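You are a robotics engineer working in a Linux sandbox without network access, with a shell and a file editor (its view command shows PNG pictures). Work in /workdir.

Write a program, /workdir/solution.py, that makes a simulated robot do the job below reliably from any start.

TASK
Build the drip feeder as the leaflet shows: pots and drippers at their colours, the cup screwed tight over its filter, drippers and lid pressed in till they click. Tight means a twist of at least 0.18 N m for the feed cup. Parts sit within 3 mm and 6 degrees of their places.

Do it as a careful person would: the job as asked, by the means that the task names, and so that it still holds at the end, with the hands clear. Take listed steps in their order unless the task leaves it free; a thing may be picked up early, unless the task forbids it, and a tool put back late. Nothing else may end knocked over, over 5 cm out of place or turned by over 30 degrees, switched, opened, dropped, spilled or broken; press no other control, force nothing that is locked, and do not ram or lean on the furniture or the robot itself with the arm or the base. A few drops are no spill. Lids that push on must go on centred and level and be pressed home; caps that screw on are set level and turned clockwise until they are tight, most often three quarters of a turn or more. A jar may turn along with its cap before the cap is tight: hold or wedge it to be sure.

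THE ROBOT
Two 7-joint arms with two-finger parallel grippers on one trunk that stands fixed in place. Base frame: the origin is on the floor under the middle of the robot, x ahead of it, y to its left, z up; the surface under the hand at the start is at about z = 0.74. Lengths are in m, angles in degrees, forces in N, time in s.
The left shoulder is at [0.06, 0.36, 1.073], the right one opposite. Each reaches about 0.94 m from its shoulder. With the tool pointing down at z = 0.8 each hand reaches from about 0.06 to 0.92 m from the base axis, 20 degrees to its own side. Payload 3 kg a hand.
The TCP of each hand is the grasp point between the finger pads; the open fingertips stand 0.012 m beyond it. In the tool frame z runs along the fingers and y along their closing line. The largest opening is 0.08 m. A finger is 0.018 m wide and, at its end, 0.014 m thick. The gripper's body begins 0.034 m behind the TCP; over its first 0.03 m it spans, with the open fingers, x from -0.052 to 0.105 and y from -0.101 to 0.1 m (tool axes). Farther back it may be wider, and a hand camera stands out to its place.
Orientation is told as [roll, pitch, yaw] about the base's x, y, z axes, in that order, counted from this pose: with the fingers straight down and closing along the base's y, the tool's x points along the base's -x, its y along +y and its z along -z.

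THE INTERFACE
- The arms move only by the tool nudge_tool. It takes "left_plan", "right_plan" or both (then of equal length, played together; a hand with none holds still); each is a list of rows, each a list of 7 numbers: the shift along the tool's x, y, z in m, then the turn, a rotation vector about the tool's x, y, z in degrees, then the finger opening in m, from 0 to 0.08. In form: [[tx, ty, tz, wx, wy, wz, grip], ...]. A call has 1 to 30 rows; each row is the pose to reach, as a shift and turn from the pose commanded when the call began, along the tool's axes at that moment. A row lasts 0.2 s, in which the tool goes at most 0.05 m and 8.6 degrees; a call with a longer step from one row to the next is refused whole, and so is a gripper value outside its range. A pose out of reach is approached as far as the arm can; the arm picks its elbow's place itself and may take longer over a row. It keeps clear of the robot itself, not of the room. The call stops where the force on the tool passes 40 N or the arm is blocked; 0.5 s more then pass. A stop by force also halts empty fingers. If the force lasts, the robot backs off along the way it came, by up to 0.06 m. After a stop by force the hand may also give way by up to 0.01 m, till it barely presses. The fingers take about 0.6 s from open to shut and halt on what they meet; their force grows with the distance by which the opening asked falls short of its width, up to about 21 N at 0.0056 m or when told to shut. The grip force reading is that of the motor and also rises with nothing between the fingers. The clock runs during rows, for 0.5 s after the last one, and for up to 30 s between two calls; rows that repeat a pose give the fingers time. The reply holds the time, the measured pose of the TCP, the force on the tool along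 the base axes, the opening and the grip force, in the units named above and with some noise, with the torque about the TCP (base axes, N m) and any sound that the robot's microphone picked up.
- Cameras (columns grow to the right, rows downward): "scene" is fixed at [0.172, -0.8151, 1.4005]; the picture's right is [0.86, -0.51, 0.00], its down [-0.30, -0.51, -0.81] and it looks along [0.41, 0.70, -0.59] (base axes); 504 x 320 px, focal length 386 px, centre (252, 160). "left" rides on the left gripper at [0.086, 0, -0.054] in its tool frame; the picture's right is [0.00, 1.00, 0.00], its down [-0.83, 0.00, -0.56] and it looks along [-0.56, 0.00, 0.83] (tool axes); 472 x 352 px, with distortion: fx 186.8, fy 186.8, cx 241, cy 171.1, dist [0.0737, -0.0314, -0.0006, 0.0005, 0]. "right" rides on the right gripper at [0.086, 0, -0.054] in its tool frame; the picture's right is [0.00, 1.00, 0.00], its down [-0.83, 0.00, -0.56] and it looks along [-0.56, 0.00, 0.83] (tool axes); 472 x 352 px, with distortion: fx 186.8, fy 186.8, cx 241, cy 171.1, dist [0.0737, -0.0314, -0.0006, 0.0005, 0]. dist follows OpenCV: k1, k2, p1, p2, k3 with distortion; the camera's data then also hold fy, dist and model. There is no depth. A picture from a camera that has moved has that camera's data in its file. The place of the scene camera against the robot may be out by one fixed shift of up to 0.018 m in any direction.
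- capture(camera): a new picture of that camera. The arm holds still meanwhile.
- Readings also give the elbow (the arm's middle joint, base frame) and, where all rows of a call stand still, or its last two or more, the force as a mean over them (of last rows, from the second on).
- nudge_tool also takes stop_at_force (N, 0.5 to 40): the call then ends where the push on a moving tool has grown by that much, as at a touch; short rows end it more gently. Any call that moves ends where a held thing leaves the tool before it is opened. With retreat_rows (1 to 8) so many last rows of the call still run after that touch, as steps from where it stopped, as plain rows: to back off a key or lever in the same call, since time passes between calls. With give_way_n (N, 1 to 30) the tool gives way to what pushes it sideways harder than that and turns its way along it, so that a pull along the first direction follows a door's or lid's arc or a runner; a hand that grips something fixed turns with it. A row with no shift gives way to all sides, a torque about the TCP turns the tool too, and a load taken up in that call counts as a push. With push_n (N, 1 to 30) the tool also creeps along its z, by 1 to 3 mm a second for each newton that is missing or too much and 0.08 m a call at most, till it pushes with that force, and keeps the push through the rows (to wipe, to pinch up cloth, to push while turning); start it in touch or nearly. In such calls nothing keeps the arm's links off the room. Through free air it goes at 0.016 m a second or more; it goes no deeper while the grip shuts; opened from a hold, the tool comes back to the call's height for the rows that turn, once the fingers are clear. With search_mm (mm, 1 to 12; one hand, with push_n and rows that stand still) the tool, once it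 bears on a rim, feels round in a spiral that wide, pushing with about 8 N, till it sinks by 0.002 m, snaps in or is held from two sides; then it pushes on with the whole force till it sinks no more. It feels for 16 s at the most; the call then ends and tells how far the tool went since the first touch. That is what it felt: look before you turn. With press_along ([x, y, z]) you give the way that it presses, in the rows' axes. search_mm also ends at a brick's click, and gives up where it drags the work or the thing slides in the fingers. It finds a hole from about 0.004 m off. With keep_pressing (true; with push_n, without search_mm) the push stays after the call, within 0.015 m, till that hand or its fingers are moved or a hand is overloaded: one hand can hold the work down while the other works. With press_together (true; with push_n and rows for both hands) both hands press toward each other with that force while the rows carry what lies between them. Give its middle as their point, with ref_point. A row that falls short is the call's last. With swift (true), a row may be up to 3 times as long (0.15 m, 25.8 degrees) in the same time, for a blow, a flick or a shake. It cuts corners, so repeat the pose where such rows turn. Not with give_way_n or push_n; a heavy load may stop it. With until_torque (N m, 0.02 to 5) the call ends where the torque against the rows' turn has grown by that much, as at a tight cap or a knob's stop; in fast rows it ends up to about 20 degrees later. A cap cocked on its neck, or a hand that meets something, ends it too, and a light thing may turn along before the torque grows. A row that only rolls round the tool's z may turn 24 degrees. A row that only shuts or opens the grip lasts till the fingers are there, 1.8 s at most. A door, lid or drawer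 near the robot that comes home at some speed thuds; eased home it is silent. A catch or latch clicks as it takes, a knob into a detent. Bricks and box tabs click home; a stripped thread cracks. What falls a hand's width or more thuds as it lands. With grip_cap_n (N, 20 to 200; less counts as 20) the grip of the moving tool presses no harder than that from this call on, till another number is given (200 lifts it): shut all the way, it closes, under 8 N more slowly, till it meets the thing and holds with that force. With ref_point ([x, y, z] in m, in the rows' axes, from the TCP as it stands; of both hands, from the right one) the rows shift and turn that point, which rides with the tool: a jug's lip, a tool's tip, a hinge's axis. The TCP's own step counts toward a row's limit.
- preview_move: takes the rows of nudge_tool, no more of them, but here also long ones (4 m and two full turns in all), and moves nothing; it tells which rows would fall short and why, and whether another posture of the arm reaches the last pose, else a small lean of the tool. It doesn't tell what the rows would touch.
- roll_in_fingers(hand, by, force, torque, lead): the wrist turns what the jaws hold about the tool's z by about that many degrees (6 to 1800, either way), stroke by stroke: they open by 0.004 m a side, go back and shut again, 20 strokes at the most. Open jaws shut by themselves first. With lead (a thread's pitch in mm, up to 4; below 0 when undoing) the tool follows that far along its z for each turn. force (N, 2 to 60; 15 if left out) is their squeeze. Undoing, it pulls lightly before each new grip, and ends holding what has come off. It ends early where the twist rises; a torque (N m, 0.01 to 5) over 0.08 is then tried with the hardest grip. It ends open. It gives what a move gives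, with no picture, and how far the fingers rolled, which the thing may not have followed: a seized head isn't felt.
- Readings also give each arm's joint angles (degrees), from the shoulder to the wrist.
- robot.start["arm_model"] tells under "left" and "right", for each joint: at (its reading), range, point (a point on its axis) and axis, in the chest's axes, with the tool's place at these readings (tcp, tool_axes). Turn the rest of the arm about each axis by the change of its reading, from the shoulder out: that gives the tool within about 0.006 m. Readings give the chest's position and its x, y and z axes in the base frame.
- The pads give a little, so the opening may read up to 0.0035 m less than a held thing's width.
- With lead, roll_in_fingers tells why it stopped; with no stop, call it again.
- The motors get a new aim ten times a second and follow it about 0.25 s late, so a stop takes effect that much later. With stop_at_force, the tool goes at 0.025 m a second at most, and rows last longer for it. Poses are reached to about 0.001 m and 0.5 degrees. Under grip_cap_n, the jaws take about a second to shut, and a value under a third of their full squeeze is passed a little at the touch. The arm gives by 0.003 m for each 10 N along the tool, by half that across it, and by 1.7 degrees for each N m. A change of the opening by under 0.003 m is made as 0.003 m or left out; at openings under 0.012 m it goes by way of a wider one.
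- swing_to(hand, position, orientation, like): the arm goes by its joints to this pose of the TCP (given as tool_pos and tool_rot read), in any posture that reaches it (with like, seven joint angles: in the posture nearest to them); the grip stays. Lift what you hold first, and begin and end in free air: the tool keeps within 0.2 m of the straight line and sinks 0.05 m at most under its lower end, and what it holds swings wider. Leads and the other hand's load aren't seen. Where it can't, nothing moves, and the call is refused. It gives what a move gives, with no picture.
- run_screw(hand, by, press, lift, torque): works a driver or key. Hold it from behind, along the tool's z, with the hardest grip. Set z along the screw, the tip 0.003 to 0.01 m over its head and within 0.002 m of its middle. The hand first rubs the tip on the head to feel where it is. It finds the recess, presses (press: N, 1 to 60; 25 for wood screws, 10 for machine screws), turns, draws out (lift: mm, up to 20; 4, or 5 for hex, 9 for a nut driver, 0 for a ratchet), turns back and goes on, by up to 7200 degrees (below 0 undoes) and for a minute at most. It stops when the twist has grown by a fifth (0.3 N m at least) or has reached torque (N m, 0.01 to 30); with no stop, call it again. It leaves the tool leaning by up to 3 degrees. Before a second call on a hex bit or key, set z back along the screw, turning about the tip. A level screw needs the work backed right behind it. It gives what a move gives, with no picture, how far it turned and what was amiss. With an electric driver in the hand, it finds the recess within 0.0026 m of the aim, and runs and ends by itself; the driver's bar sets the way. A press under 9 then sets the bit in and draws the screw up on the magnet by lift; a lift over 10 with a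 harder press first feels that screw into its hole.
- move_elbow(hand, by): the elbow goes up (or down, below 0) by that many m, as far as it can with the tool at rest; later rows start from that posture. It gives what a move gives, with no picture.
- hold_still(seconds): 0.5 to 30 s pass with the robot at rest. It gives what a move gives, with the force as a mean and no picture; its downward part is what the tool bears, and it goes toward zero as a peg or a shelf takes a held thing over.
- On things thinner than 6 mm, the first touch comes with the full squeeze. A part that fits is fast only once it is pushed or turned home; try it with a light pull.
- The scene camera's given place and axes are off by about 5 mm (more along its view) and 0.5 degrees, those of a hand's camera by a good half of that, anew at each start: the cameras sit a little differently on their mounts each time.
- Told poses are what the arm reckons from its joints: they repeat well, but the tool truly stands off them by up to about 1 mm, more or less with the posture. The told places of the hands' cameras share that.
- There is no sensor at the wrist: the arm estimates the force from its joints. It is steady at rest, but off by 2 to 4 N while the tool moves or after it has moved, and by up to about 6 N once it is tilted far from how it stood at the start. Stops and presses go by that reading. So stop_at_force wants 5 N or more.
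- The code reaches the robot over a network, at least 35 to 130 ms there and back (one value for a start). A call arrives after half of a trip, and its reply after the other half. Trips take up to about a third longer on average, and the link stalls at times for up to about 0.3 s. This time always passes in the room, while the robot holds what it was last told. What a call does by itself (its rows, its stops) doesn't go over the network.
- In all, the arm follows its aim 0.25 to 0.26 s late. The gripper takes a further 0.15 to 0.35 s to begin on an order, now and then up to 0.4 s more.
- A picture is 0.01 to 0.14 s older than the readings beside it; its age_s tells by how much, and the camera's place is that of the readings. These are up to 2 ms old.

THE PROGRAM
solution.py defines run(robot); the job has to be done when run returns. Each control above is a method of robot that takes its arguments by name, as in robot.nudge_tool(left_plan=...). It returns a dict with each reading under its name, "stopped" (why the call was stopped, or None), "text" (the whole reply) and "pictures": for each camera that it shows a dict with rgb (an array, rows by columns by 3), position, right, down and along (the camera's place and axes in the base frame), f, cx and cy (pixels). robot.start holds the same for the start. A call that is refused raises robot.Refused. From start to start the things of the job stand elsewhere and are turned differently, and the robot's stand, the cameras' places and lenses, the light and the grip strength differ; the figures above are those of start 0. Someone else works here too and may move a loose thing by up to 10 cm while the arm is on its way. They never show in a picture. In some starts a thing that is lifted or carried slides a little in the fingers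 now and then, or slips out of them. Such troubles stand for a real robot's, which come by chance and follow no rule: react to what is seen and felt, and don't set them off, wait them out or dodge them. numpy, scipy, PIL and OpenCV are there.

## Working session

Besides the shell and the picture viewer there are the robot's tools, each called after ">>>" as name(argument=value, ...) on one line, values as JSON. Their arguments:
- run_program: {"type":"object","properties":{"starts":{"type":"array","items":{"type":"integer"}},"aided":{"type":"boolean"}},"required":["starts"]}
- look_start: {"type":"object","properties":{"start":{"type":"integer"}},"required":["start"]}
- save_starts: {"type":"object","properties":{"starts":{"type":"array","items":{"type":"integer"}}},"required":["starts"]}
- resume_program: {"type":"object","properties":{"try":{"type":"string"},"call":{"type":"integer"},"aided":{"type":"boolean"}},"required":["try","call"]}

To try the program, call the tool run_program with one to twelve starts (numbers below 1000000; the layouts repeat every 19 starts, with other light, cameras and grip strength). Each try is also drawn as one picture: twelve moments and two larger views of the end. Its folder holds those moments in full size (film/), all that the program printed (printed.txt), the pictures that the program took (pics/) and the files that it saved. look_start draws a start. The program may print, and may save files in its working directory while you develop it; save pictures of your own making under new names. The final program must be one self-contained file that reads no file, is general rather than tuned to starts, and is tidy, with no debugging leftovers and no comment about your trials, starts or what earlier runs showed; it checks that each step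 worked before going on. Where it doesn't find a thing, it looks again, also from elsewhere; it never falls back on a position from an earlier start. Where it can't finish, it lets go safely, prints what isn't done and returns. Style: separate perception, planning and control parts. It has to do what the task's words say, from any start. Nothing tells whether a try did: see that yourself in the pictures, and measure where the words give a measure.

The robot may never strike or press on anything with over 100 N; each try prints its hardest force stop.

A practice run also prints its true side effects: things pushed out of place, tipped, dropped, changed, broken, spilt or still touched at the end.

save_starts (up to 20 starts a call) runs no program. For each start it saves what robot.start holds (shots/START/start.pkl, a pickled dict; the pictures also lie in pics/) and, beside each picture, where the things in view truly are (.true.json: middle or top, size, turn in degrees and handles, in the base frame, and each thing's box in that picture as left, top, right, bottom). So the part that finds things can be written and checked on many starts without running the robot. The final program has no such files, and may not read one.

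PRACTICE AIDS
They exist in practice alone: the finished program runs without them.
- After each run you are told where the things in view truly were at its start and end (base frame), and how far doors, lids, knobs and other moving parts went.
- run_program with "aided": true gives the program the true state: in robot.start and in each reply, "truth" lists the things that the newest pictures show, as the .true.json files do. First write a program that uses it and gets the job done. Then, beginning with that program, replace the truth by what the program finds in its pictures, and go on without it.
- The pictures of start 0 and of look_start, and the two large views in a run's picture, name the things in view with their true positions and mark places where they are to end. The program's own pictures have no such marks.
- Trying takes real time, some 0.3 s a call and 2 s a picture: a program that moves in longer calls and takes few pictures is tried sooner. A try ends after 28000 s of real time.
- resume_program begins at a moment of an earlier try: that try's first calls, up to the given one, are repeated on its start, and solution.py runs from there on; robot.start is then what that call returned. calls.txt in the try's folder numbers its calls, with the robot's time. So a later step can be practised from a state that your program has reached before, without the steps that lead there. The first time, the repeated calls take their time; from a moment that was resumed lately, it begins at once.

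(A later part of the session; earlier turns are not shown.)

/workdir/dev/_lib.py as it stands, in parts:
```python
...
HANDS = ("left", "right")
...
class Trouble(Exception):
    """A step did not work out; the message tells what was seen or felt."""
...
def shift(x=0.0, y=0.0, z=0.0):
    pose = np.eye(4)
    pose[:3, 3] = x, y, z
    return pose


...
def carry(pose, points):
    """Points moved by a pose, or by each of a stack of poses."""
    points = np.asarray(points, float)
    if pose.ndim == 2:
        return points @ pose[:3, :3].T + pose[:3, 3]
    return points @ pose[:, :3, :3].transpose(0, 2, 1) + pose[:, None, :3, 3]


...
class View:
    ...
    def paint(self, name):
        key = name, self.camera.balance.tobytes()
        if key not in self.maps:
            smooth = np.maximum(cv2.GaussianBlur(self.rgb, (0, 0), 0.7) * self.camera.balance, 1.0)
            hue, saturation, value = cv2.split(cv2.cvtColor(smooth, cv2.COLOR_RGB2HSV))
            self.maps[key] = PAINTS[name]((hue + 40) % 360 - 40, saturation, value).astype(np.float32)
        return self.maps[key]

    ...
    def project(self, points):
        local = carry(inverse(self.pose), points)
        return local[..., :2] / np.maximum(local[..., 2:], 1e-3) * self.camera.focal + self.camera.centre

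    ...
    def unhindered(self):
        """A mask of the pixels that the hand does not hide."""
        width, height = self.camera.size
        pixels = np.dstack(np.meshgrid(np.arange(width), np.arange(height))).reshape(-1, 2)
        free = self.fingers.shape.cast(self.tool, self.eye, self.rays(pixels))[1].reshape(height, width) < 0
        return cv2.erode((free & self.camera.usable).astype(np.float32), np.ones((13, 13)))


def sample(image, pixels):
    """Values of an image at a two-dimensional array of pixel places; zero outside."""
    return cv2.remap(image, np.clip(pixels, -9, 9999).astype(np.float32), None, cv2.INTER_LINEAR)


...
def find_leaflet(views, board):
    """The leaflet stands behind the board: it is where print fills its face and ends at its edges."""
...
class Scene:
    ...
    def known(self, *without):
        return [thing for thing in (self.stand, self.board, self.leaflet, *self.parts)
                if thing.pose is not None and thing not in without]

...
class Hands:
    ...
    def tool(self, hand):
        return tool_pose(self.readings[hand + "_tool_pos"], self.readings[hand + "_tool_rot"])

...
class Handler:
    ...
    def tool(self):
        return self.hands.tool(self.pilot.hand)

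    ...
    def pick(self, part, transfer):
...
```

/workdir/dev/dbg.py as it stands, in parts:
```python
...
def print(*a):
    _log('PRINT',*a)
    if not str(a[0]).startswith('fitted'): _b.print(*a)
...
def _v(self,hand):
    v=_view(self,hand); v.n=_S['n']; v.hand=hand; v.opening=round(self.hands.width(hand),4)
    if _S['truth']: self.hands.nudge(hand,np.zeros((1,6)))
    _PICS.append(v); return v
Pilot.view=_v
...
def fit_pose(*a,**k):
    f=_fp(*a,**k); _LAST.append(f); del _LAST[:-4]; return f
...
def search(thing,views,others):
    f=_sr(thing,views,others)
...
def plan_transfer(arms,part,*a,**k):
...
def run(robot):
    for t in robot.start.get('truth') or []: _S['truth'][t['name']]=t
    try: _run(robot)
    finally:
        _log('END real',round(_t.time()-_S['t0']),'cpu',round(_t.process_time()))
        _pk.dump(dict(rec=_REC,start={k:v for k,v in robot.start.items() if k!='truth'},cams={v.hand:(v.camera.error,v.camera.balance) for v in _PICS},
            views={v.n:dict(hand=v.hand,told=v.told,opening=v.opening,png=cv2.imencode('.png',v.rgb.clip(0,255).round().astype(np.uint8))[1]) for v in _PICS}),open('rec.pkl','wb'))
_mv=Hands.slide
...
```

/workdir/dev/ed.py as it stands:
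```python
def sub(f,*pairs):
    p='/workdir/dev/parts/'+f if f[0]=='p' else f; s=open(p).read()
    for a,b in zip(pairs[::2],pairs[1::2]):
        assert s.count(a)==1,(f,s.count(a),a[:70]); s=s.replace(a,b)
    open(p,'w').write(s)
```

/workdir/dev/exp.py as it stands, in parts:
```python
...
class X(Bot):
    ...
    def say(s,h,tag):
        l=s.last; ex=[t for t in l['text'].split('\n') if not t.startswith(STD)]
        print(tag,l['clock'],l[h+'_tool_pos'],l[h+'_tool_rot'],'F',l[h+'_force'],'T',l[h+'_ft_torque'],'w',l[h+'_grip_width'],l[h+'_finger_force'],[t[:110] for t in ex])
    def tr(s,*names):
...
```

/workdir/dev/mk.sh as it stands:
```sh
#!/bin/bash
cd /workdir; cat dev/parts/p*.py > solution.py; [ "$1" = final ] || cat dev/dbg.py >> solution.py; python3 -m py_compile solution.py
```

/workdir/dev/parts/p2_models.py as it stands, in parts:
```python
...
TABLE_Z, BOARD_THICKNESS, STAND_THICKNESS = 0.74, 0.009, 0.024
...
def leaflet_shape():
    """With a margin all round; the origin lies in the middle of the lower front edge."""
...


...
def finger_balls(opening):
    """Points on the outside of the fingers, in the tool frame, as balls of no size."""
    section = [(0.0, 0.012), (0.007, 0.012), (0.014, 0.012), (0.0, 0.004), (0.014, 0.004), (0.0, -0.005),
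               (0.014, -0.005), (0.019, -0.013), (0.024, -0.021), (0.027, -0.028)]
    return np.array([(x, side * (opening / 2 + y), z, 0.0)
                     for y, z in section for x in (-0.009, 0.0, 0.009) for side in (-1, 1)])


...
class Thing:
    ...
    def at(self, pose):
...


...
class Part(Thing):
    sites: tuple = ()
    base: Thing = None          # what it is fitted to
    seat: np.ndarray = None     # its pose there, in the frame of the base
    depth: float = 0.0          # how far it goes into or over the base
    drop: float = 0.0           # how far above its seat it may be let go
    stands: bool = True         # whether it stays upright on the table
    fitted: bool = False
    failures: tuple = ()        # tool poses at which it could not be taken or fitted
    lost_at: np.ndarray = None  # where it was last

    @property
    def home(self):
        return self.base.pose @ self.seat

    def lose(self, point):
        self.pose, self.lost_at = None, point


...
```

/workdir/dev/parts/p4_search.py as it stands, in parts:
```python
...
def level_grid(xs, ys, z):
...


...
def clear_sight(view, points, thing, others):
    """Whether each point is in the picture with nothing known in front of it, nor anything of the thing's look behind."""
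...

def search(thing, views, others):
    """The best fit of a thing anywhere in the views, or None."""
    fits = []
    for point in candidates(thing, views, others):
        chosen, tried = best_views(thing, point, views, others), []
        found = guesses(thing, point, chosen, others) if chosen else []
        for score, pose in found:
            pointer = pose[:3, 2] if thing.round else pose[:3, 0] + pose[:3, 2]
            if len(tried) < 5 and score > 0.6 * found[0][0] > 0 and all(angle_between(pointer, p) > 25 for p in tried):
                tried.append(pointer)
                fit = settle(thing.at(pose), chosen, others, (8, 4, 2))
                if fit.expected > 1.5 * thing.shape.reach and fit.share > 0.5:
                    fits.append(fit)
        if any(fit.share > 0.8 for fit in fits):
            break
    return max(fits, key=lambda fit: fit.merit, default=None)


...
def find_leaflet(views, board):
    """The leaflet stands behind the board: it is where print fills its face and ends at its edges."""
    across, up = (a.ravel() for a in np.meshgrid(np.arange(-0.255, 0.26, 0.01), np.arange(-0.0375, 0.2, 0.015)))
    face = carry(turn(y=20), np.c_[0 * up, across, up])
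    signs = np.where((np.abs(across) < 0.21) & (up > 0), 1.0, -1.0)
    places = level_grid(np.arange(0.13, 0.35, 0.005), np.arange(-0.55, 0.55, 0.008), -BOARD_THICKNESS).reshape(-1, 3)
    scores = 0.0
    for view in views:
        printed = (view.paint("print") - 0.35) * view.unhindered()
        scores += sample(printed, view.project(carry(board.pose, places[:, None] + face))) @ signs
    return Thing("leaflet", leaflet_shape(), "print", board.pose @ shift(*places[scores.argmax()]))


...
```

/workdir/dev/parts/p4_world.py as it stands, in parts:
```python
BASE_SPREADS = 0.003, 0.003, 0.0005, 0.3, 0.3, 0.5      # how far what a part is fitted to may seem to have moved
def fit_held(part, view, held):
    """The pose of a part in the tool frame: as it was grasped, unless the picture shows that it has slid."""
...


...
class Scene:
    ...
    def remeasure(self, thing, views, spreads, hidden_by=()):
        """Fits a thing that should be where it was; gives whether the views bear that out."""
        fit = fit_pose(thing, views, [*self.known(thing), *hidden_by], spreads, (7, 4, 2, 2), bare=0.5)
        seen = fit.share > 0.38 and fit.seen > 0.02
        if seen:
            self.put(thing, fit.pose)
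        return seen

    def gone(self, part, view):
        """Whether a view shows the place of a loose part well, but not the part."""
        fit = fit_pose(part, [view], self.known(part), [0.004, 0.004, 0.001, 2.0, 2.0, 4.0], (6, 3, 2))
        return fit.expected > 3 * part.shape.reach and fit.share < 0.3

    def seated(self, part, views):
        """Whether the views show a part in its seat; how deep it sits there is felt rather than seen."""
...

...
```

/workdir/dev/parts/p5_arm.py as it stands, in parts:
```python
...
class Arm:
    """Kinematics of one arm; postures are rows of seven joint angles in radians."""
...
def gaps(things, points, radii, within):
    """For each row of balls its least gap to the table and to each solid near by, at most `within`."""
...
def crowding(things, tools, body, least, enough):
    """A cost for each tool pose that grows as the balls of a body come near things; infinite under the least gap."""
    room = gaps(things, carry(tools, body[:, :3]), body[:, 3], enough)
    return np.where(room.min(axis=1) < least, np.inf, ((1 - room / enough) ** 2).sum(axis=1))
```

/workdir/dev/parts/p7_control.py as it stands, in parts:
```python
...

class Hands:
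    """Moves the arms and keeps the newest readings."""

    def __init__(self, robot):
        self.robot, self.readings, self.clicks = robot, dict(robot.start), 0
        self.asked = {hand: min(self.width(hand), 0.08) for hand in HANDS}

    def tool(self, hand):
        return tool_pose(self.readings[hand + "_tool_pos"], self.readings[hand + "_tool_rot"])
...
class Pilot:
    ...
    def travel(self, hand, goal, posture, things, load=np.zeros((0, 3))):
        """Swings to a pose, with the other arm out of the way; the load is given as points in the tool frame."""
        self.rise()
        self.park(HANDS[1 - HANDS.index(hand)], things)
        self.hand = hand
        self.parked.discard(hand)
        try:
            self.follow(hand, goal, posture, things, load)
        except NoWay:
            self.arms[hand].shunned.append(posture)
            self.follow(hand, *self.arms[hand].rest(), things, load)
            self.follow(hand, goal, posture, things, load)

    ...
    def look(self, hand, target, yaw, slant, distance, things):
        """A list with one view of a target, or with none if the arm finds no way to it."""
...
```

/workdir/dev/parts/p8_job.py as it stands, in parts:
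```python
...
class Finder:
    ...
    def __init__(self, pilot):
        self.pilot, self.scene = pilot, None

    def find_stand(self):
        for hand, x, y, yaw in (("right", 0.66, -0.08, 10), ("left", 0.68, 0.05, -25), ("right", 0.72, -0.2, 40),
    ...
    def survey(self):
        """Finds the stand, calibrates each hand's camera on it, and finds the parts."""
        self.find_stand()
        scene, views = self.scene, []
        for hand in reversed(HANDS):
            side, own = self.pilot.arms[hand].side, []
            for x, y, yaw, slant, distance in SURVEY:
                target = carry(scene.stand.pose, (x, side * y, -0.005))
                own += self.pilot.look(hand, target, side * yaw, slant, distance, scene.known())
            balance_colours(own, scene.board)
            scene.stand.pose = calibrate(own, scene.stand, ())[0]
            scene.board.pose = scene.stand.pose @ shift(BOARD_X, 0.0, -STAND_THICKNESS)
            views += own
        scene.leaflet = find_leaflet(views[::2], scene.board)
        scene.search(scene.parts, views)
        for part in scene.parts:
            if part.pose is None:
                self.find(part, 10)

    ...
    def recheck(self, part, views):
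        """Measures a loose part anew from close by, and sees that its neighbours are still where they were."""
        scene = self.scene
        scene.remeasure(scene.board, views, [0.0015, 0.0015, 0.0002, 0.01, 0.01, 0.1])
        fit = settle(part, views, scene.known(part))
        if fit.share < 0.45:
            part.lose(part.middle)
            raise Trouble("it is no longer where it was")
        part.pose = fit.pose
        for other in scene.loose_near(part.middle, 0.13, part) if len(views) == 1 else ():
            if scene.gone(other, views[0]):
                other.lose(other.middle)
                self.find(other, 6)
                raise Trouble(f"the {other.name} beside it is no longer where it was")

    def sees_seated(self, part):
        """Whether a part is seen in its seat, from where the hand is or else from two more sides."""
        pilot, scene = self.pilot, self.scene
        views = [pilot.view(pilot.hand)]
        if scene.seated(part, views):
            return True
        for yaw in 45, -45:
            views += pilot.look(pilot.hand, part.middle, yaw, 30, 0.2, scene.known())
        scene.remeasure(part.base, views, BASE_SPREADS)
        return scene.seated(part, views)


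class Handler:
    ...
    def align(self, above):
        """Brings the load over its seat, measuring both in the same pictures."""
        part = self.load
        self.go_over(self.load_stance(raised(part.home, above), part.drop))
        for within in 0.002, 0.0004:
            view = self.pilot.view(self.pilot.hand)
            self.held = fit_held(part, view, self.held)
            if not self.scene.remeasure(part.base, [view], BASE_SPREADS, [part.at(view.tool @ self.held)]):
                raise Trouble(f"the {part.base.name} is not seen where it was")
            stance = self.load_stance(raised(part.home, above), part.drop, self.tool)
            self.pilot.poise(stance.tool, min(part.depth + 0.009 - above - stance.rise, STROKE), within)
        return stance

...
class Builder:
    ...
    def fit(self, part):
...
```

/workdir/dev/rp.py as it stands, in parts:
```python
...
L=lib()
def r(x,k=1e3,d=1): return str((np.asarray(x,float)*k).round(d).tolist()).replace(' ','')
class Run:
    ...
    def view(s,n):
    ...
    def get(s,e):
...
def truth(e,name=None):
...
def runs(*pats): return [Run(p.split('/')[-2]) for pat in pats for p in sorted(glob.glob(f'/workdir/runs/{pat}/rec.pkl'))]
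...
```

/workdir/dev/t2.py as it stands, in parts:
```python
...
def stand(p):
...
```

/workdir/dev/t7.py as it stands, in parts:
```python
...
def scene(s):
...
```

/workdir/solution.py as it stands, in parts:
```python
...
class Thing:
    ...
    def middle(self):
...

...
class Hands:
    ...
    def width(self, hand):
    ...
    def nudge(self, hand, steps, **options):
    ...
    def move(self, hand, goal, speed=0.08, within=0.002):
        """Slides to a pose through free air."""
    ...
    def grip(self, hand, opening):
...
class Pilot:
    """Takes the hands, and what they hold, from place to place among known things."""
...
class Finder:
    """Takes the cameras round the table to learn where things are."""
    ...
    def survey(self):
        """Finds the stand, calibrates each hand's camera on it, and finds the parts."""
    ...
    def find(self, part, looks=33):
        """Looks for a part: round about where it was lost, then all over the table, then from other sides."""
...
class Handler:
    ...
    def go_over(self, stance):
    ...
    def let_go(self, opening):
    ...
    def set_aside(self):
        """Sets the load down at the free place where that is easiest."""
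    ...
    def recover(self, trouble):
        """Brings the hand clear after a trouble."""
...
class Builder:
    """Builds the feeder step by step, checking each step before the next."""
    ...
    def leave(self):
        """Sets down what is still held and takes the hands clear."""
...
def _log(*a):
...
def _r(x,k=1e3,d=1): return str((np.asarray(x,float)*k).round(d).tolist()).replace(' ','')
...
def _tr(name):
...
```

View /workdir/runs/020_start53/film.png

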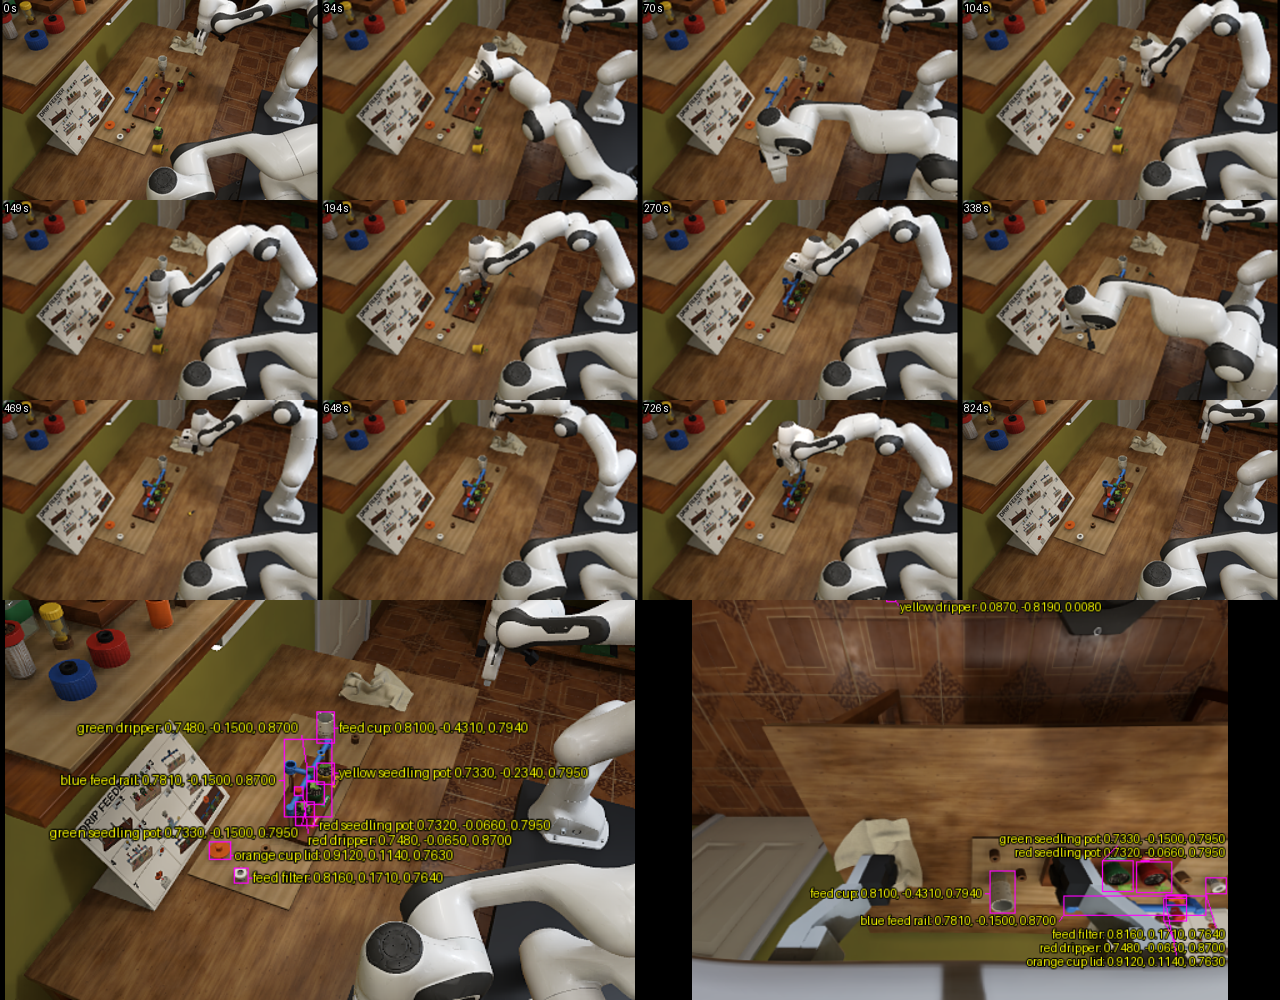

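```bash
cd /workdir/dev; export OMP_NUM_THREADS=1 OPENBLAS_NUM_THREADS=1; cat > e1.py <<'E'
from ed import sub
sub('p2_models.py','''    section = [(0.0, 0.012), (0.007, 0.012), (0.014, 0.012), (0.0, 0.004), (0.014, 0.004), (0.0, -0.005),
               (0.014, -0.005), (0.019, -0.013), (0.024, -0.021), (0.027, -0.028)]''',
'''    section = [(0.0, 0.012), (0.007, 0.012), (0.014, 0.012), (0.014, 0.008), (0.0, 0.004), (0.014, 0.004), (0.014, 0.0),
               (0.0, -0.005), (0.014, -0.005), (0.019, -0.013), (0.024, -0.021), (0.027, -0.028)]''')
sub('p5_arm.py','''    room = gaps(things, carry(tools, body[:, :3]), body[:, 3], enough)
    return np.where(room.min(axis=1) < least, np.inf, ((1 - room / enough) ** 2).sum(axis=1))
''','''    costs = []
    for some in np.array_split(tools, 1 + len(tools) * len(body) // 60000):
        room = gaps(things, carry(some, body[:, :3]), body[:, 3], enough)
        costs.append(np.where(room.min(axis=1) < least, np.inf, ((1 - room / enough) ** 2).sum(axis=1)))
    return np.concatenate(costs)
''')
sub('dbg.py','''    _PICS.append(v); return v''','''    _PICS.append(dict(n=v.n,hand=hand,told=v.told,opening=v.opening,png=cv2.imencode('.png',v.rgb.clip(0,255).round().astype(np.uint8))[1])); _S.setdefault('cams',{})[hand]=v.camera; return v''',
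'''cams={v.hand:(v.camera.error,v.camera.balance) for v in _PICS},
            views={v.n:dict(hand=v.hand,told=v.told,opening=v.opening,png=cv2.imencode('.png',v.rgb.clip(0,255).round().astype(np.uint8))[1]) for v in _PICS})''',
'''cams={h:(c.error,c.balance) for h,c in _S['cams'].items()},views={v['n']:v for v in _PICS})''',
"'cpu',round(_t.process_time()))","'cpu',round(_t.process_time()),'MB',__import__('resource').getrusage(0).ru_maxrss//1024)")
E
cat > r5.py <<'E'
from rp import *
import time,resource
print(len(L.PALM_BALLS),resource.getrusage(0).ru_maxrss//1024)
R=Run('020_start39'); e=[e for e in R.rec if e['kind']=='settle' and e['name']=='red dripper'][0]
p,vs,others=R.get(e); arms={h:L.Arm(R.d['start'],h) for h in L.HANDS}
sc=R.scene
for o in others: R.by[o.name].pose=o.pose
p=R.by['red dripper']; p.pose=e['pose']; others=sc.known(p); print(resource.getrusage(0).ru_maxrss//1024)
t0=time.time(); t=L.plan_transfer(arms,p,sc.board,others); print(t.cost,t.final,t.pick.hand,t.pick.opening,t.grasp.widths,r(t.pick.tool[:3,3]),time.time()-t0,resource.getrusage(0).ru_maxrss//1024)
e=[e for e in R.rec if e['kind']=='search'][0]; vs=[R.view(n) for n in e['views']]; t0=time.time()
sc.search(sc.parts,vs); print(time.time()-t0,resource.getrusage(0).ru_maxrss//1024)
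L.find_leaflet(vs[::2],sc.board); print(time.time()-t0,resource.getrusage(0).ru_maxrss//1024)
E
python3 r5.py; python3 e1.py; ./mk.sh; python3 r5.py
cat > r6.py <<'E'
from rp import *
import collections,sys
out=[]
for R in runs('019*','020*'):
    for e in R.rec:
        if e['kind']=='base' and e['name'] in('rail','cup'):
            b,vs,oth=R.get(e); tb=truth(e); row=[]
            if tb is None: continue
            for reaches in (7,4,2,2),(14,9,5,3,2):
                f=L.fit_pose(b,vs,oth,L.BASE_SPREADS,reaches,None,.5); row.append((f.share,*(b.at(f.pose).middle-tb['centre'])))
            row=np.array(row); out.append(row)
            if abs(row[0,0]-row[1,0])>.07 or row[:,0].max()<.5: print(R.name,vs[0].n,e['name'],row[:,0].round(2),r(row[0,1:]),r(row[1,1:]))
out=np.array(out); print(len(out),out[:,:,0].mean(0))
E
python3 r6.py
```

```text
106 78
109
6.515278769640545 True left 0.027200000000000002 [0.0212] [687.4,160.5,766.3] 3.771543264389038 189
8.542040824890137 204
10.58686351776123 619
106 78
109
8.17276762773886 False left 0.0352 [0.0212] [685.4,158.6,770.6] 8.387207269668579 134
9.441766023635864 206
11.584619998931885 621
019_start38 275 rail [0.47 0.48] [1.3,-1.3,-0.0] [1.3,-1.3,-0.0]
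020_start47 488 cup [0.42 0.42] [-0.2,-1.2,1.8] [-0.4,-1.2,1.9]
020_start49 486 cup [0.35 0.38] [-0.4,-0.7,-0.3] [-0.7,-0.7,-0.0]
020_start50 285 rail [0.34 0.64] [0.9,-0.8,0.5] [2.4,0.0,-0.2]
020_start50 289 rail [0.3  0.64] [0.7,-0.8,0.4] [2.2,0.3,-0.7]
020_start50 321 rail [0.35 0.63] [0.7,-0.8,0.4] [2.3,0.1,-0.3]
020_start50 325 rail [0.43 0.67] [1.1,-1.8,0.6] [2.2,-0.6,-0.5]
224 [0.7583 0.764 ]
```

```bash
cd /workdir/dev; export OMP_NUM_THREADS=1 OPENBLAS_NUM_THREADS=1; cat > e1.py <<'E'
from ed import sub
sub('p4_search.py','''    places = level_grid(np.arange(0.13, 0.35, 0.005), np.arange(-0.55, 0.55, 0.008), -BOARD_THICKNESS).reshape(-1, 3)
    scores = 0.0
    for view in views:
        printed = (view.paint("print") - 0.35) * view.unhindered()
        scores += sample(printed, view.project(carry(board.pose, places[:, None] + face))) @ signs
    return Thing("leaflet", leaflet_shape(), "print", board.pose @ shift(*places[scores.argmax()]))
''','''    places = level_grid(np.arange(0.13, 0.35, 0.005), np.arange(-0.55, 0.55, 0.008), -BOARD_THICKNESS)
    scores = np.zeros(places.shape[:2])
    for view in views:
        printed = (view.paint("print") - 0.35) * view.unhindered()
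        scores += [sample(printed, view.project(carry(board.pose, row[:, None] + face))) @ signs for row in places]
    return Thing("leaflet", leaflet_shape(), "print", board.pose @ shift(*places.reshape(-1, 3)[scores.argmax()]))
''',
'''def search(thing, views, others):
    """The best fit of a thing anywhere in the views, or None."""
''','''def credible(thing, fit, views, others):
    """Whether a fit shows the thing itself: well borne out, not within another thing, nor on the paint of one."""
    found = thing.at(fit.pose)
    skin = carry(found.pose, found.shape.skin)
    painted = np.vstack([carry(found.pose @ solid.frame, solid.skin(0.008))
                         for solid in found.shape.solids if solid.paint == thing.paint])
    return (fit.expected > 1.5 * thing.shape.reach and fit.share > 0.55
            and gaps(others, skin[None], np.zeros(len(skin)), 0.01).min() > -0.0065
            and max(clear_sight(view, painted, thing, others).mean() for view in views) > 0.5
            and all(np.linalg.norm(found.middle - decoy) > 0.02 for decoy in thing.decoys))


def search(thing, views, others):
    """The best fit of a thing anywhere in the views, or None."""
''',
'if fit.expected > 1.5 * thing.shape.reach and fit.share > 0.5:','if credible(thing, fit, chosen, others):')
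sub('p2_models.py','''    lost_at: np.ndarray = None  # where it was last
''','''    lost_at: np.ndarray = None  # where it was last
    decoys: tuple = ()          # places where something else may have been taken for it
''')
sub('p4_world.py','spreads, (7, 4, 2, 2), bare=0.5)','spreads, (14, 9, 5, 3, 2), bare=0.5)',
'[0.004, 0.004, 0.001, 2.0, 2.0, 4.0], (6, 3, 2))','[0.004, 0.004, 0.001, 2.0, 2.0, 4.0], (9, 5, 2), bare=0.4)')
sub('p8_job.py','''        self.pilot, self.scene = pilot, None
''','''        self.pilot, self.scene = pilot, None
        self.sought = set()     # pairs of a part and a neighbour that was missed beside it and sought
''',
'''            if scene.gone(other, views[0]):
                other.lose''','''            if (part, other) not in self.sought and scene.gone(other, views[0]):
                self.sought.add((part, other))
                other.lose''',
'''        for within in 0.002, 0.0004:
            view = self.pilot.view(self.pilot.hand)
            self.held = fit_held(part, view, self.held)
            if not self.scene.remeasure(part.base, [view], BASE_SPREADS, [part.at(view.tool @ self.held)]):
                raise''','''        seen = False
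        for within in 0.002, 0.0004:
            view = self.pilot.view(self.pilot.hand)
            self.held = fit_held(part, view, self.held)
            seen |= self.scene.remeasure(part.base, [view], BASE_SPREADS, [part.at(view.tool @ self.held)])
            if not seen:
                raise''',
'''            part.lose(part.middle)
            raise Trouble("no grasp''','''            part.decoys += (part.middle,)
            part.lose(part.middle)
            raise Trouble("no grasp''',
'''        scene, views = self.scene, []
        for hand in self.pilot.hand, HANDS[1 - HANDS.index(self.pilot.hand)]:
            for yaw in 0, -40 * self.pilot.arms[hand].side:
                views += self.pilot.look(hand, carry(scene.stand.pose, (0.02, 0.0, 0.11)), yaw, 45, 0.27, scene.known())
        scene.remeasure(scene.stand, views, BASE_SPREADS)
        return [part for part in scene.parts if part is not scene.filter and not scene.seated(part, views)]
''','''        pilot, scene = self.pilot, self.scene
        unseen = [part for part in scene.parts if part is not scene.filter]
        for hand in pilot.hand, other_hand(pilot.hand):
            for yaw in 0, -40 * pilot.arms[hand].side:
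                target = carry(scene.stand.pose, (0.02, 0.0, 0.11))
                views = pilot.look(hand, target, yaw, 45, 0.27, scene.known()) if unseen else []
                if views and scene.remeasure(scene.stand, views, BASE_SPREADS):
                    unseen = [part for part in unseen if not scene.seated(part, views)]
        return unseen
''')
sub('p7_control.py','HANDS[1 - HANDS.index(hand)]','other_hand(hand)','class Hands:','''def other_hand(hand):
    return HANDS[1 - HANDS.index(hand)]


class Hands:''')
E
python3 e1.py; ./mk.sh; cat > r7.py <<'E'
from rp import *
import sys,time,resource
bad=n=0
for R in runs(*sys.argv[1:]):
    for e in R.rec:
        if e['kind']=='search':
            e['pose']=None; p,vs,oth=R.get(e); t=truth(e); f=L.search(p,vs,oth); n+=1
            d=lambda pose: None if pose is None or t is None else int(1000*np.linalg.norm(p.at(pose).middle-t['centre']))
            a,b=d(e['found']),d(None if f is None else f.pose)
            if (a is None)!=(b is None) or (b or 0)>6: print(R.name,vs[-1].n,len(vs),p.name,a,b,None if f is None else round(f.share,2),flush=True)
print(n,resource.getrusage(0).ru_maxrss//1024)
E
(python3 r7.py '019*' > o1.txt &); python3 r7.py '020*'; sleep 30; cat o1.txt
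```

```text
020_start47 49 10 yellow dripper 1 None None
020_start50 48 10 red pot 1 None None
020_start50 48 10 yellow dripper 0 8 0.73
020_start53 334 2 yellow dripper 1196 None None
020_start53 342 2 yellow dripper 1162 None None
020_start53 350 2 yellow dripper 1145 None None
020_start53 358 2 yellow dripper 1144 None None
020_start53 366 2 yellow dripper 1145 None None
020_start53 378 3 yellow dripper 1144 None None
020_start53 386 2 yellow dripper 1145 None None
020_start53 394 2 yellow dripper 1155 None None
020_start53 493 6 yellow dripper 1203 None None
020_start53 501 2 yellow dripper 1162 None None
020_start53 509 2 yellow dripper 1144 None None
020_start53 517 2 yellow dripper 1145 None None
020_start53 525 2 yellow dripper 1144 None None
020_start54 50 10 red dripper 1 12 0.81
108 309
019_start43 49 10 yellow dripper 0 7 0.75
019_start46 49 10 red dripper 1 9 0.76
019_start47 49 10 yellow dripper 1 None None
019_start51 49 10 red dripper 1 8 0.81
019_start54 50 10 red dripper 1 11 0.88
140 388
```

```bash
cd /workdir/dev; export OMP_NUM_THREADS=1 OPENBLAS_NUM_THREADS=1; grep -h "search" ../runs/020_start50/log.txt | head -10 | cut -c1-100; cat > e1.py <<'E'
from ed import sub
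sub('p4_search.py','''    return (fit.expected > 1.5 * thing.shape.reach and fit.share > 0.55
            and gaps(others, skin[None], np.zeros(len(skin)), 0.01).min() > -0.0065
''','''    solid = [other for other in others if other.name != "board"]       # the board's holders are hollow
    return (fit.expected > 1.5 * thing.shape.reach and fit.share > 0.5
            and gaps(solid, skin[None], np.zeros(len(skin)), 0.01).min() > -0.0065
''')
E
python3 e1.py; ./mk.sh; (python3 r7.py '019*' > o1.txt &); python3 r7.py '020*' | grep -v "None None"; sleep 25; cat o1.txt; cat mini.py | head -40
```

```text
[49 53s]  search rail 0.76 [0.802,-0.102,0.767] 0 ERR[-1.3,-1.6,1.4] tilt 0.0/0
[49 53s]  search cup 0.85 [0.715,-0.52,0.784] 0 ERR[0.2,-0.9,-0.5] tilt 0.1/0
[49 53s]  search red pot 0.54 [0.611,-0.32,0.789] 0 ERR[0.5,-0.0,1.9] tilt 0.0/0
[49 53s]  search green pot 0.67 [0.569,0.122,0.788] 0 ERR[1.3,-0.1,1.2] tilt 0.0/0
[49 53s]  search yellow pot 0.82 [0.608,0.199,0.788] 0 ERR[-1.6,-1.1,0.7] tilt 0.0/0
[49 53s]  search lid 0.95 [0.803,0.106,0.763] 0 ERR[-1.8,-1.5,0.1] tilt 0.0/0
[49 53s]  search red dripper 0.74 [0.733,0.106,0.757] 77 ERR[-1.9,-2.4,0.4] tilt 77.0/77
[49 53s]  search green dripper 0.70 [0.525,-0.378,0.75] 77 ERR[0.6,-0.4,1.5] tilt 77.0/77
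[49 53s]  search yellow dripper 0.89 [0.69,-0.32,0.773] 0 ERR[0.2,-0.1,-0.3] tilt 0.0/0
[49 53s]  search filter 0.82 [0.672,0.305,0.755] 0 ERR[-1.4,-1.4,-0.1] tilt 0.0/0
108 309
140 387
"""Builds the drip feeder with two arms and their hand cameras.

Sections: geometry, models of the things, perception, planning, control, and the job itself.
Lengths are in metres and angles in degrees unless a name says otherwise; poses are 4 x 4 matrices.
"""
import itertools
from contextlib import suppress
from dataclasses import dataclass, replace
from functools import lru_cache

import cv2
import numpy as np
from scipy.spatial.transform import Rotation

HANDS = ("left", "right")
UP = np.array([0.0, 0.0, 1.0])


class Trouble(Exception):
    """A step did not work out; the message tells what was seen or felt."""


# ======================================================================================
# Geometry
# ======================================================================================

def shift(x=0.0, y=0.0, z=0.0):
    pose = np.eye(4)
    pose[:3, 3] = x, y, z
    return pose


def turn(x=0.0, y=0.0, z=0.0):
    """The pose of a turn, given as a rotation vector."""
    pose = np.eye(4)
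    pose[:3, :3] = Rotation.from_rotvec([x, y, z], degrees=True).as_matrix()
    return pose


def inverse(pose):
```

```bash
cd /workdir/dev; grep -l "left the tool" ../runs/*/log.txt; cat > expB.py <<'E'

def _where(pilot,name):
    pilot.hands.robot.capture(camera='scene'); _S['truth'].pop(next((n for n in _S['truth'] if all(w in n for w in name.split())),''),None)
    pilot.hands.nudge(pilot.hand,np.zeros((3,6))); t=_tr(name); return None if t is None else np.array(t['centre'])
def _run(robot):
    pilot=Pilot(robot); finder=Finder(pilot); finder.survey(); b=Builder(pilot,finder); sc=finder.scene; H=b.handler; hands=pilot.hands
    k=0
    for part in [sc.drippers[1],sc.drippers[2],sc.drippers[0]]:
      while k<16:
        if part.pose is None and not finder.find(part,8): break
        k+=1; light=k%2; t0=_S['clock']
        try:
            t=plan_transfer(pilot.arms,part,sc.board,sc.known(part),aside=True)
            if np.isinf(t.cost): break
            rise=pilot.rise
            def lift():
                if light and H.load is not None: hands.grip(pilot.hand,hands.width(pilot.hand)-0.0025)
                pilot.rise=rise; _S['lift']=_S['clock']; rise()
            H.go_over(t.pick); go=H.go_over; H.go_over=lambda s:None; pilot.rise=lift
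            try: H.pick(part,t)
            finally: H.go_over=go; pilot.rise=rise
            _log('EXP lifted',k,part.name,'light',light,hands.width(pilot.hand),hands.readings[pilot.hand+'_finger_force'])
            a=H.tool; c=a.copy(); c[2,3]=0.93; hands.move(pilot.hand,c,0.1)
            c[:2,3]=sc.board.middle[:2]+(-0.22,-0.1*(pilot.hand=='right')+0.1*(pilot.hand=='left')); hands.move(pilot.hand,c,0.1)
            hands.move(pilot.hand,shift(y=0.15)@c,0.1); hands.move(pilot.hand,c,0.1)
            if k%4 in(0,3):
                p=(H.tool@H.held@shift(*part.shape.middle))[:3,3]; H.let_go(0.05); hands.nudge(pilot.hand,np.zeros((12,6))); q=_where(pilot,part.name)
                _log('EXP dropped',_r(p,1,3),'->',q,None if q is None else _r(np.linalg.norm((q-p)[:2]))); part.lose(p if q is None else q)
            else: H.set_aside()
        except Slipped as e:
            p=H.tool[:3,3]; t1=_S['clock']; hands.nudge(pilot.hand,np.zeros((12,6))); q=_where(pilot,part.name)
            _log('EXP SLIP',k,'light',light,'after',round(t1-_S['lift'],1),_r(p,1,3),'->',q,None if q is None else _r(np.linalg.norm((q-p)[:2]))); H.recover(e); part.lose(p if q is None else q)
        except Trouble as e:
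            _log('EXP trouble',e); H.recover(e)
            if H.load is not None: H.set_aside()
    b.leave()
E
./mk.sh; cat expB.py >> ../solution.py
```

```text
../runs/019_start46/log.txt
../runs/019_start51/log.txt
../runs/019_start53/log.txt
../runs/020_start53/log.txt
../runs/020_start55/log.txt
```

>>> run_program(starts=[53,55,46,51], aided=true)

```text
start 53: the program ran to its end; ended at 648 s after 440 calls; force stops 0; side effects: none; picture: runs/021_start53/film.png
truly, at the start (base frame, m): red seedling pot middle [0.638, -0.303, 0.778], turned -46.0 degrees; green seedling pot middle [0.638, 0.074, 0.778], turned -137.0 degrees; yellow seedling pot middle [0.593, 0.159, 0.765], turned 91.0 degrees; blue feed rail middle [0.903, -0.15, 0.766], turned -90.0 degrees; feed filter middle [0.816, 0.171, 0.764], turned -50.0 degrees; red dripper middle [0.815, 0.111, 0.757], turned -93.0 degrees; green dripper middle [0.608, -0.447, 0.748], turned 76.0 degrees; yellow dripper middle [0.824, -0.358, 0.757], turned -155.0 degrees; feed cup middle [0.81, -0.431, 0.794], turned -37.0 degrees; orange cup lid middle [0.912, 0.114, 0.763], turned 85.0 degrees; feeder stand middle [0.757, -0.15, 0.807], turned -90.0 degrees
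truly, at the end (base frame, m): red seedling pot middle [0.639, -0.302, 0.778], turned -44.0 degrees; green seedling pot middle [0.638, 0.074, 0.778], turned -137.0 degrees; yellow seedling pot middle [0.593, 0.159, 0.765], turned 91.0 degrees; blue feed rail middle [0.903, -0.15, 0.766], turned -90.0 degrees; feed filter middle [0.816, 0.171, 0.764], turned -50.0 degrees; red dripper middle [0.815, 0.111, 0.757], turned -93.0 degrees; green dripper middle [0.658, -0.284, 0.754], turned 35.0 degrees; yellow dripper middle [0.579, -0.266, 0.748], turned 138.0 degrees; feed cup middle [0.81, -0.431, 0.794], turned -37.0 degrees; orange cup lid middle [0.912, 0.114, 0.763], turned 85.0 degrees

start 55: the program ran to its end; ended at 836 s after 528 calls; force stops 0; side effects: none; picture: runs/021_start55/film.png
truly, at the start (base frame, m): red seedling pot middle [0.56, -0.37, 0.787], turned -90.0 degrees; green seedling pot middle [0.514, 0.101, 0.787], turned 43.0 degrees; yellow seedling pot middle [0.373, 0.107, 0.778], turned -2.0 degrees; blue feed rail middle [0.753, -0.15, 0.766], turned -90.0 degrees; feed filter middle [0.644, 0.172, 0.764], turned 77.0 degrees; red dripper middle [0.649, 0.096, 0.757], turned -143.0 degrees; green dripper middle [0.468, -0.407, 0.748], turned 69.0 degrees; yellow dripper middle [0.666, -0.394, 0.757], turned 104.0 degrees; feed cup middle [0.667, -0.474, 0.794], turned -118.0 degrees; orange cup lid middle [0.767, 0.155, 0.763], turned 1.0 degrees; feeder stand middle [0.607, -0.15, 0.807], turned -90.0 degrees; feeder board middle [0.66, -0.15, 0.756], turned -90.0 degrees
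truly, at the end (base frame, m): red seedling pot middle [0.56, -0.37, 0.787], turned -90.0 degrees; green seedling pot middle [0.514, 0.101, 0.787], turned 43.0 degrees; yellow seedling pot middle [0.373, 0.107, 0.778], turned -2.0 degrees; blue feed rail middle [0.753, -0.15, 0.766], turned -90.0 degrees; feed filter middle [0.644, 0.172, 0.764], turned 77.0 degrees; red dripper middle [0.649, 0.096, 0.757], turned -143.0 degrees; green dripper middle [0.357, -0.14, 0.748], turned -40.0 degrees; yellow dripper middle [0.666, -0.394, 0.757], turned 104.0 degrees; feed cup middle [0.667, -0.474, 0.794], turned -118.0 degrees; orange cup lid middle [0.767, 0.155, 0.763], turned 1.0 degrees

start 46: the program ran to its end; ended at 869 s after 537 calls; force stops 0; side effects: none; picture: runs/021_start46/film.png
truly, at the start (base frame, m): red seedling pot middle [0.598, -0.32, 0.787], turned 38.0 degrees; green seedling pot middle [0.525, 0.119, 0.787], turned 18.0 degrees; yellow seedling pot middle [0.488, 0.235, 0.778], turned -22.0 degrees; blue feed rail middle [0.753, -0.1, 0.766], turned -90.0 degrees; feed filter middle [0.64, 0.2, 0.764], turned -90.0 degrees; red dripper middle [0.64, 0.12, 0.773], turned -90.0 degrees; green dripper middle [0.573, -0.38, 0.757], turned 44.0 degrees; yellow dripper middle [0.682, -0.304, 0.757], turned 51.0 degrees; feed cup middle [0.672, -0.417, 0.794], turned 79.0 degrees; orange cup lid middle [0.708, 0.153, 0.763], turned 109.0 degrees; feeder stand middle [0.607, -0.1, 0.807], turned -90.0 degrees; feeder board middle [0.66, -0.1, 0.756], turned -90.0 degrees; muslin middle [0.597, -0.693, 0.757], its own corners [[0.703, -0.629, 0.741], [0.662, -0.735, 0.741], [0.624, -0.835, 0.761], [0.45, -0.622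, 0.741]], 38% lying open
truly, at the end (base frame, m): red seedling pot middle [0.598, -0.32, 0.787], turned 38.0 degrees; green seedling pot middle [0.525, 0.119, 0.787], turned 18.0 degrees; yellow seedling pot middle [0.488, 0.235, 0.778], turned -22.0 degrees; blue feed rail middle [0.753, -0.1, 0.766], turned -90.0 degrees; feed filter middle [0.64, 0.2, 0.764], turned -90.0 degrees; red dripper middle [0.64, 0.12, 0.773], turned -90.0 degrees; green dripper middle [0.48, -0.029, 0.748], turned -115.0 degrees; yellow dripper middle [0.682, -0.304, 0.757], turned 51.0 degrees; feed cup middle [0.672, -0.417, 0.794], turned 79.0 degrees; orange cup lid middle [0.708, 0.153, 0.763], turned 109.0 degrees; muslin middle [0.597, -0.693, 0.757], its own corners [[0.703, -0.629, 0.741], [0.662, -0.735, 0.741], [0.624, -0.835, 0.761], [0.45, -0.622, 0.741]], 38% lying open

start 51: the program ran to its end; ended at 913 s after 563 calls; force stops 0; side effects: none; picture: runs/021_start51/film.png
truly, at the start (base frame, m): red seedling pot middle [0.549, -0.234, 0.765], turned -83.0 degrees; green seedling pot middle [0.502, 0.246, 0.778], turned -176.0 degrees; yellow seedling pot middle [0.679, 0.292, 0.787], turned -177.0 degrees; blue feed rail middle [0.853, 0.0, 0.766], turned -90.0 degrees; feed filter middle [0.761, 0.382, 0.755], turned -14.0 degrees; red dripper middle [0.74, 0.22, 0.773], turned -90.0 degrees; green dripper middle [0.659, -0.359, 0.754], turned -25.0 degrees; yellow dripper middle [0.712, -0.238, 0.757], turned -169.0 degrees; feed cup middle [0.783, -0.306, 0.794], turned -26.0 degrees; orange cup lid middle [0.82, 0.23, 0.763], turned -90.0 degrees; feeder stand middle [0.706, 0.0, 0.807], turned -90.0 degrees; feeder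 board middle [0.76, 0.0, 0.756], turned -90.0 degrees; muslin middle [0.697, -0.593, 0.757], its own corners [[0.803, -0.529, 0.741], [0.762, -0.635, 0.741], [0.724, -0.735, 0.761], [0.55, -0.522, 0.741]], 38% lying open
truly, at the end (base frame, m): red seedling pot middle [0.549, -0.234, 0.765], turned -83.0 degrees; green seedling pot middle [0.502, 0.246, 0.778], turned -176.0 degrees; yellow seedling pot middle [0.679, 0.292, 0.787], turned -177.0 degrees; blue feed rail middle [0.853, 0.0, 0.766], turned -90.0 degrees; feed filter middle [0.761, 0.382, 0.755], turned -14.0 degrees; red dripper middle [0.74, 0.22, 0.773], turned -90.0 degrees; green dripper middle [0.578, 0.134, 0.748], turned 136.0 degrees; yellow dripper middle [0.712, -0.238, 0.757], turned -169.0 degrees; feed cup middle [0.783, -0.306, 0.794], turned -26.0 degrees; orange cup lid middle [0.82, 0.23, 0.763], turned -90.0 degrees
```

```bash
cd /workdir/runs; for d in 021*; do echo == $d; grep -h "EXP [dSt]\|END\|left the tool" $d/log.txt | cut -c1-170; done; grep -h "EXP lifted" 021*/log.txt | head -6
```

```text
== 021_start46
[72 112s] EXP trouble the right hand ended 63 mm short (None)
[141 226s] EXP dropped [0.446,-0.009,0.921] -> [ 0.463 -0.026  0.748] 23.6
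[170 279s] EXP dropped [0.448,-0.01,0.921] -> [ 0.464 -0.026  0.748] 22.7
[251 403s]     nudge [0.3615, -0.0851, 0.902] [-0.4, -0.2, 2.2] 0.017 stopped in row 4 (left hand): the held thing left the tool
[253 408s] EXP SLIP 7 light 1 after 4.9 [0.362,-0.085,0.902] -> [ 0.394 -0.106  0.748] 38.6
[282 460s] EXP dropped [0.446,-0.014,0.921] -> [ 0.463 -0.039  0.748] 29.7
[309 504s]     nudge [0.436, 0.0058, 0.9304] [1.2, -1.0, 1.5] 0.0166 heard: thud stopped in row 8 (left hand): the held thing left the tool
[311 509s] EXP SLIP 9 light 1 after 11.6 [0.436,0.006,0.93] -> [ 0.385 -0.318  0.748] 327.8
[375 607s] EXP dropped [0.447,-0.012,0.92] -> [ 0.463 -0.027  0.748] 21.5
[404 659s] EXP dropped [0.449,-0.012,0.92] -> [ 0.453 -0.016  0.748] 6.0
[430 704s]     nudge [0.4371, 0.118, 0.9301] [0.4, -1.0, 2.3] 0.0166 heard: thud, thud, thud stopped in row 6 (left hand): the held thing left the tool
[432 708s] EXP SLIP 13 light 1 after 8.1 [0.437,0.118,0.93] -> [0.37  0.174 0.748] 87.4
[460 757s]     nudge [0.4367, -0.1224, 0.9298] [-1.4, -1.1, -0.6] 0.0 heard: thud stopped in row 5 (right hand): the held thing left the tool
[462 761s] EXP SLIP 14 light 0 after 11.7 [0.437,-0.122,0.93] -> [ 0.489 -0.199  0.748] 92.8
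[495 816s] EXP dropped [0.452,-0.009,0.919] -> [ 0.477 -0.026  0.748] 30.3
[524 864s] EXP dropped [0.451,-0.01,0.92] -> [ 0.48  -0.029  0.748] 34.5
[526 869s] END real 880 cpu 88 MB 196
== 021_start51
[141 226s] EXP dropped [0.558,-0.1,0.92] -> [ 0.577 -0.098  0.748] 18.6
[170 275s] EXP dropped [0.558,-0.099,0.92] -> [ 0.584 -0.095  0.748] 26.6
[265 429s] EXP dropped [0.557,-0.1,0.921] -> [ 0.569 -0.1    0.748] 11.6
[294 478s] EXP dropped [0.558,-0.099,0.919] -> [ 0.575 -0.1    0.748] 17.3
[398 644s] EXP dropped [0.558,-0.097,0.919] -> [ 0.571 -0.096  0.748] 13.4
[427 694s] EXP dropped [0.557,-0.098,0.921] -> [ 0.554 -0.096  0.764] 3.4
[523 859s] EXP dropped [0.551,0.112,0.921] -> [0.577 0.133 0.748] 33.0
[552 908s] EXP dropped [0.553,0.113,0.919] -> [0.578 0.134 0.748] 32.4
[555 913s] END real 910 cpu 97 MB 195
== 021_start53
[72 108s]     nudge [0.5911, -0.2493, 0.9304] [0.7, -1.4, -1.3] 0.0165 heard: thud, thud, thud stopped in row 8 (right hand): the held thing left the tool
[74 113s] EXP SLIP 1 light 1 after 13.2 [0.591,-0.249,0.93] -> [ 0.656 -0.286  0.753] 74.6
[105 161s] EXP dropped [0.6,-0.276,0.919] -> [ 0.609 -0.296  0.748] 21.7
[122 182s] EXP trouble it is no longer where it was
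[137 203s] EXP trouble it is no longer where it was
[154 224s] EXP trouble it is no longer where it was
[169 245s] EXP trouble it is no longer where it was
[198 289s] EXP dropped [0.602,-0.272,0.918] -> [ 0.522 -0.193  0.748] 112.2
[285 422s] EXP dropped [0.576,-0.264,0.92] -> [ 0.58  -0.26   0.748] 5.3
[314 464s] EXP dropped [0.606,-0.238,0.919] -> [ 0.655 -0.151  0.753] 99.8
[401 600s] EXP dropped [0.579,-0.263,0.92] -> [ 0.574 -0.268  0.748] 6.6
[430 643s] EXP dropped [0.582,-0.263,0.909] -> [ 0.579 -0.266  0.748] 4.2
[433 648s] END real 690 cpu 90 MB 198
== 021_start55
[107 166s]     nudge [0.4411, -0.0378, 0.9297] [0.7, -0.2, -0.4] 0.0 heard: thud stopped in row 7 (left hand): the held thing left the tool
[109 171s] EXP SLIP 2 light 0 after 12.8 [0.441,-0.038,0.93] -> [ 0.381 -0.119  0.748] 101.0
[139 222s] EXP dropped [0.426,-0.058,0.921] -> [ 0.413 -0.065  0.748] 14.4
[168 272s] EXP dropped [0.426,-0.057,0.92] -> [ 0.41  -0.066  0.748] 18.7
[255 409s] EXP dropped [0.43,-0.061,0.919] -> [ 0.419 -0.073  0.748] 15.7
[284 458s] EXP dropped [0.429,-0.064,0.92] -> [ 0.399 -0.097  0.748] 44.6
[371 595s] EXP dropped [0.429,-0.063,0.919] -> [ 0.415 -0.075  0.748] 18.8
[400 645s] EXP dropped [0.43,-0.063,0.921] -> [ 0.413 -0.078  0.748] 22.8
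[487 782s] EXP dropped [0.429,-0.063,0.92] -> [ 0.419 -0.076  0.748] 16.4
[516 831s] EXP dropped [0.43,-0.066,0.92] -> [ 0.357 -0.14   0.748] 104.5
[519 836s] END real 857 cpu 90 MB 196
[67 103s] EXP lifted 1 green dripper light 1 0.0133 11.2
[105 166s] EXP lifted 2 green dripper light 0 0.0207 32.0
[134 212s] EXP lifted 3 green dripper light 1 0.0211 13.7
[163 265s] EXP lifted 4 green dripper light 0 0.0207 31.7
[193 318s] EXP lifted 5 green dripper light 1 0.0211 10.9
[221 359s] EXP lifted 6 green dripper light 0 0.0207 32.1
```

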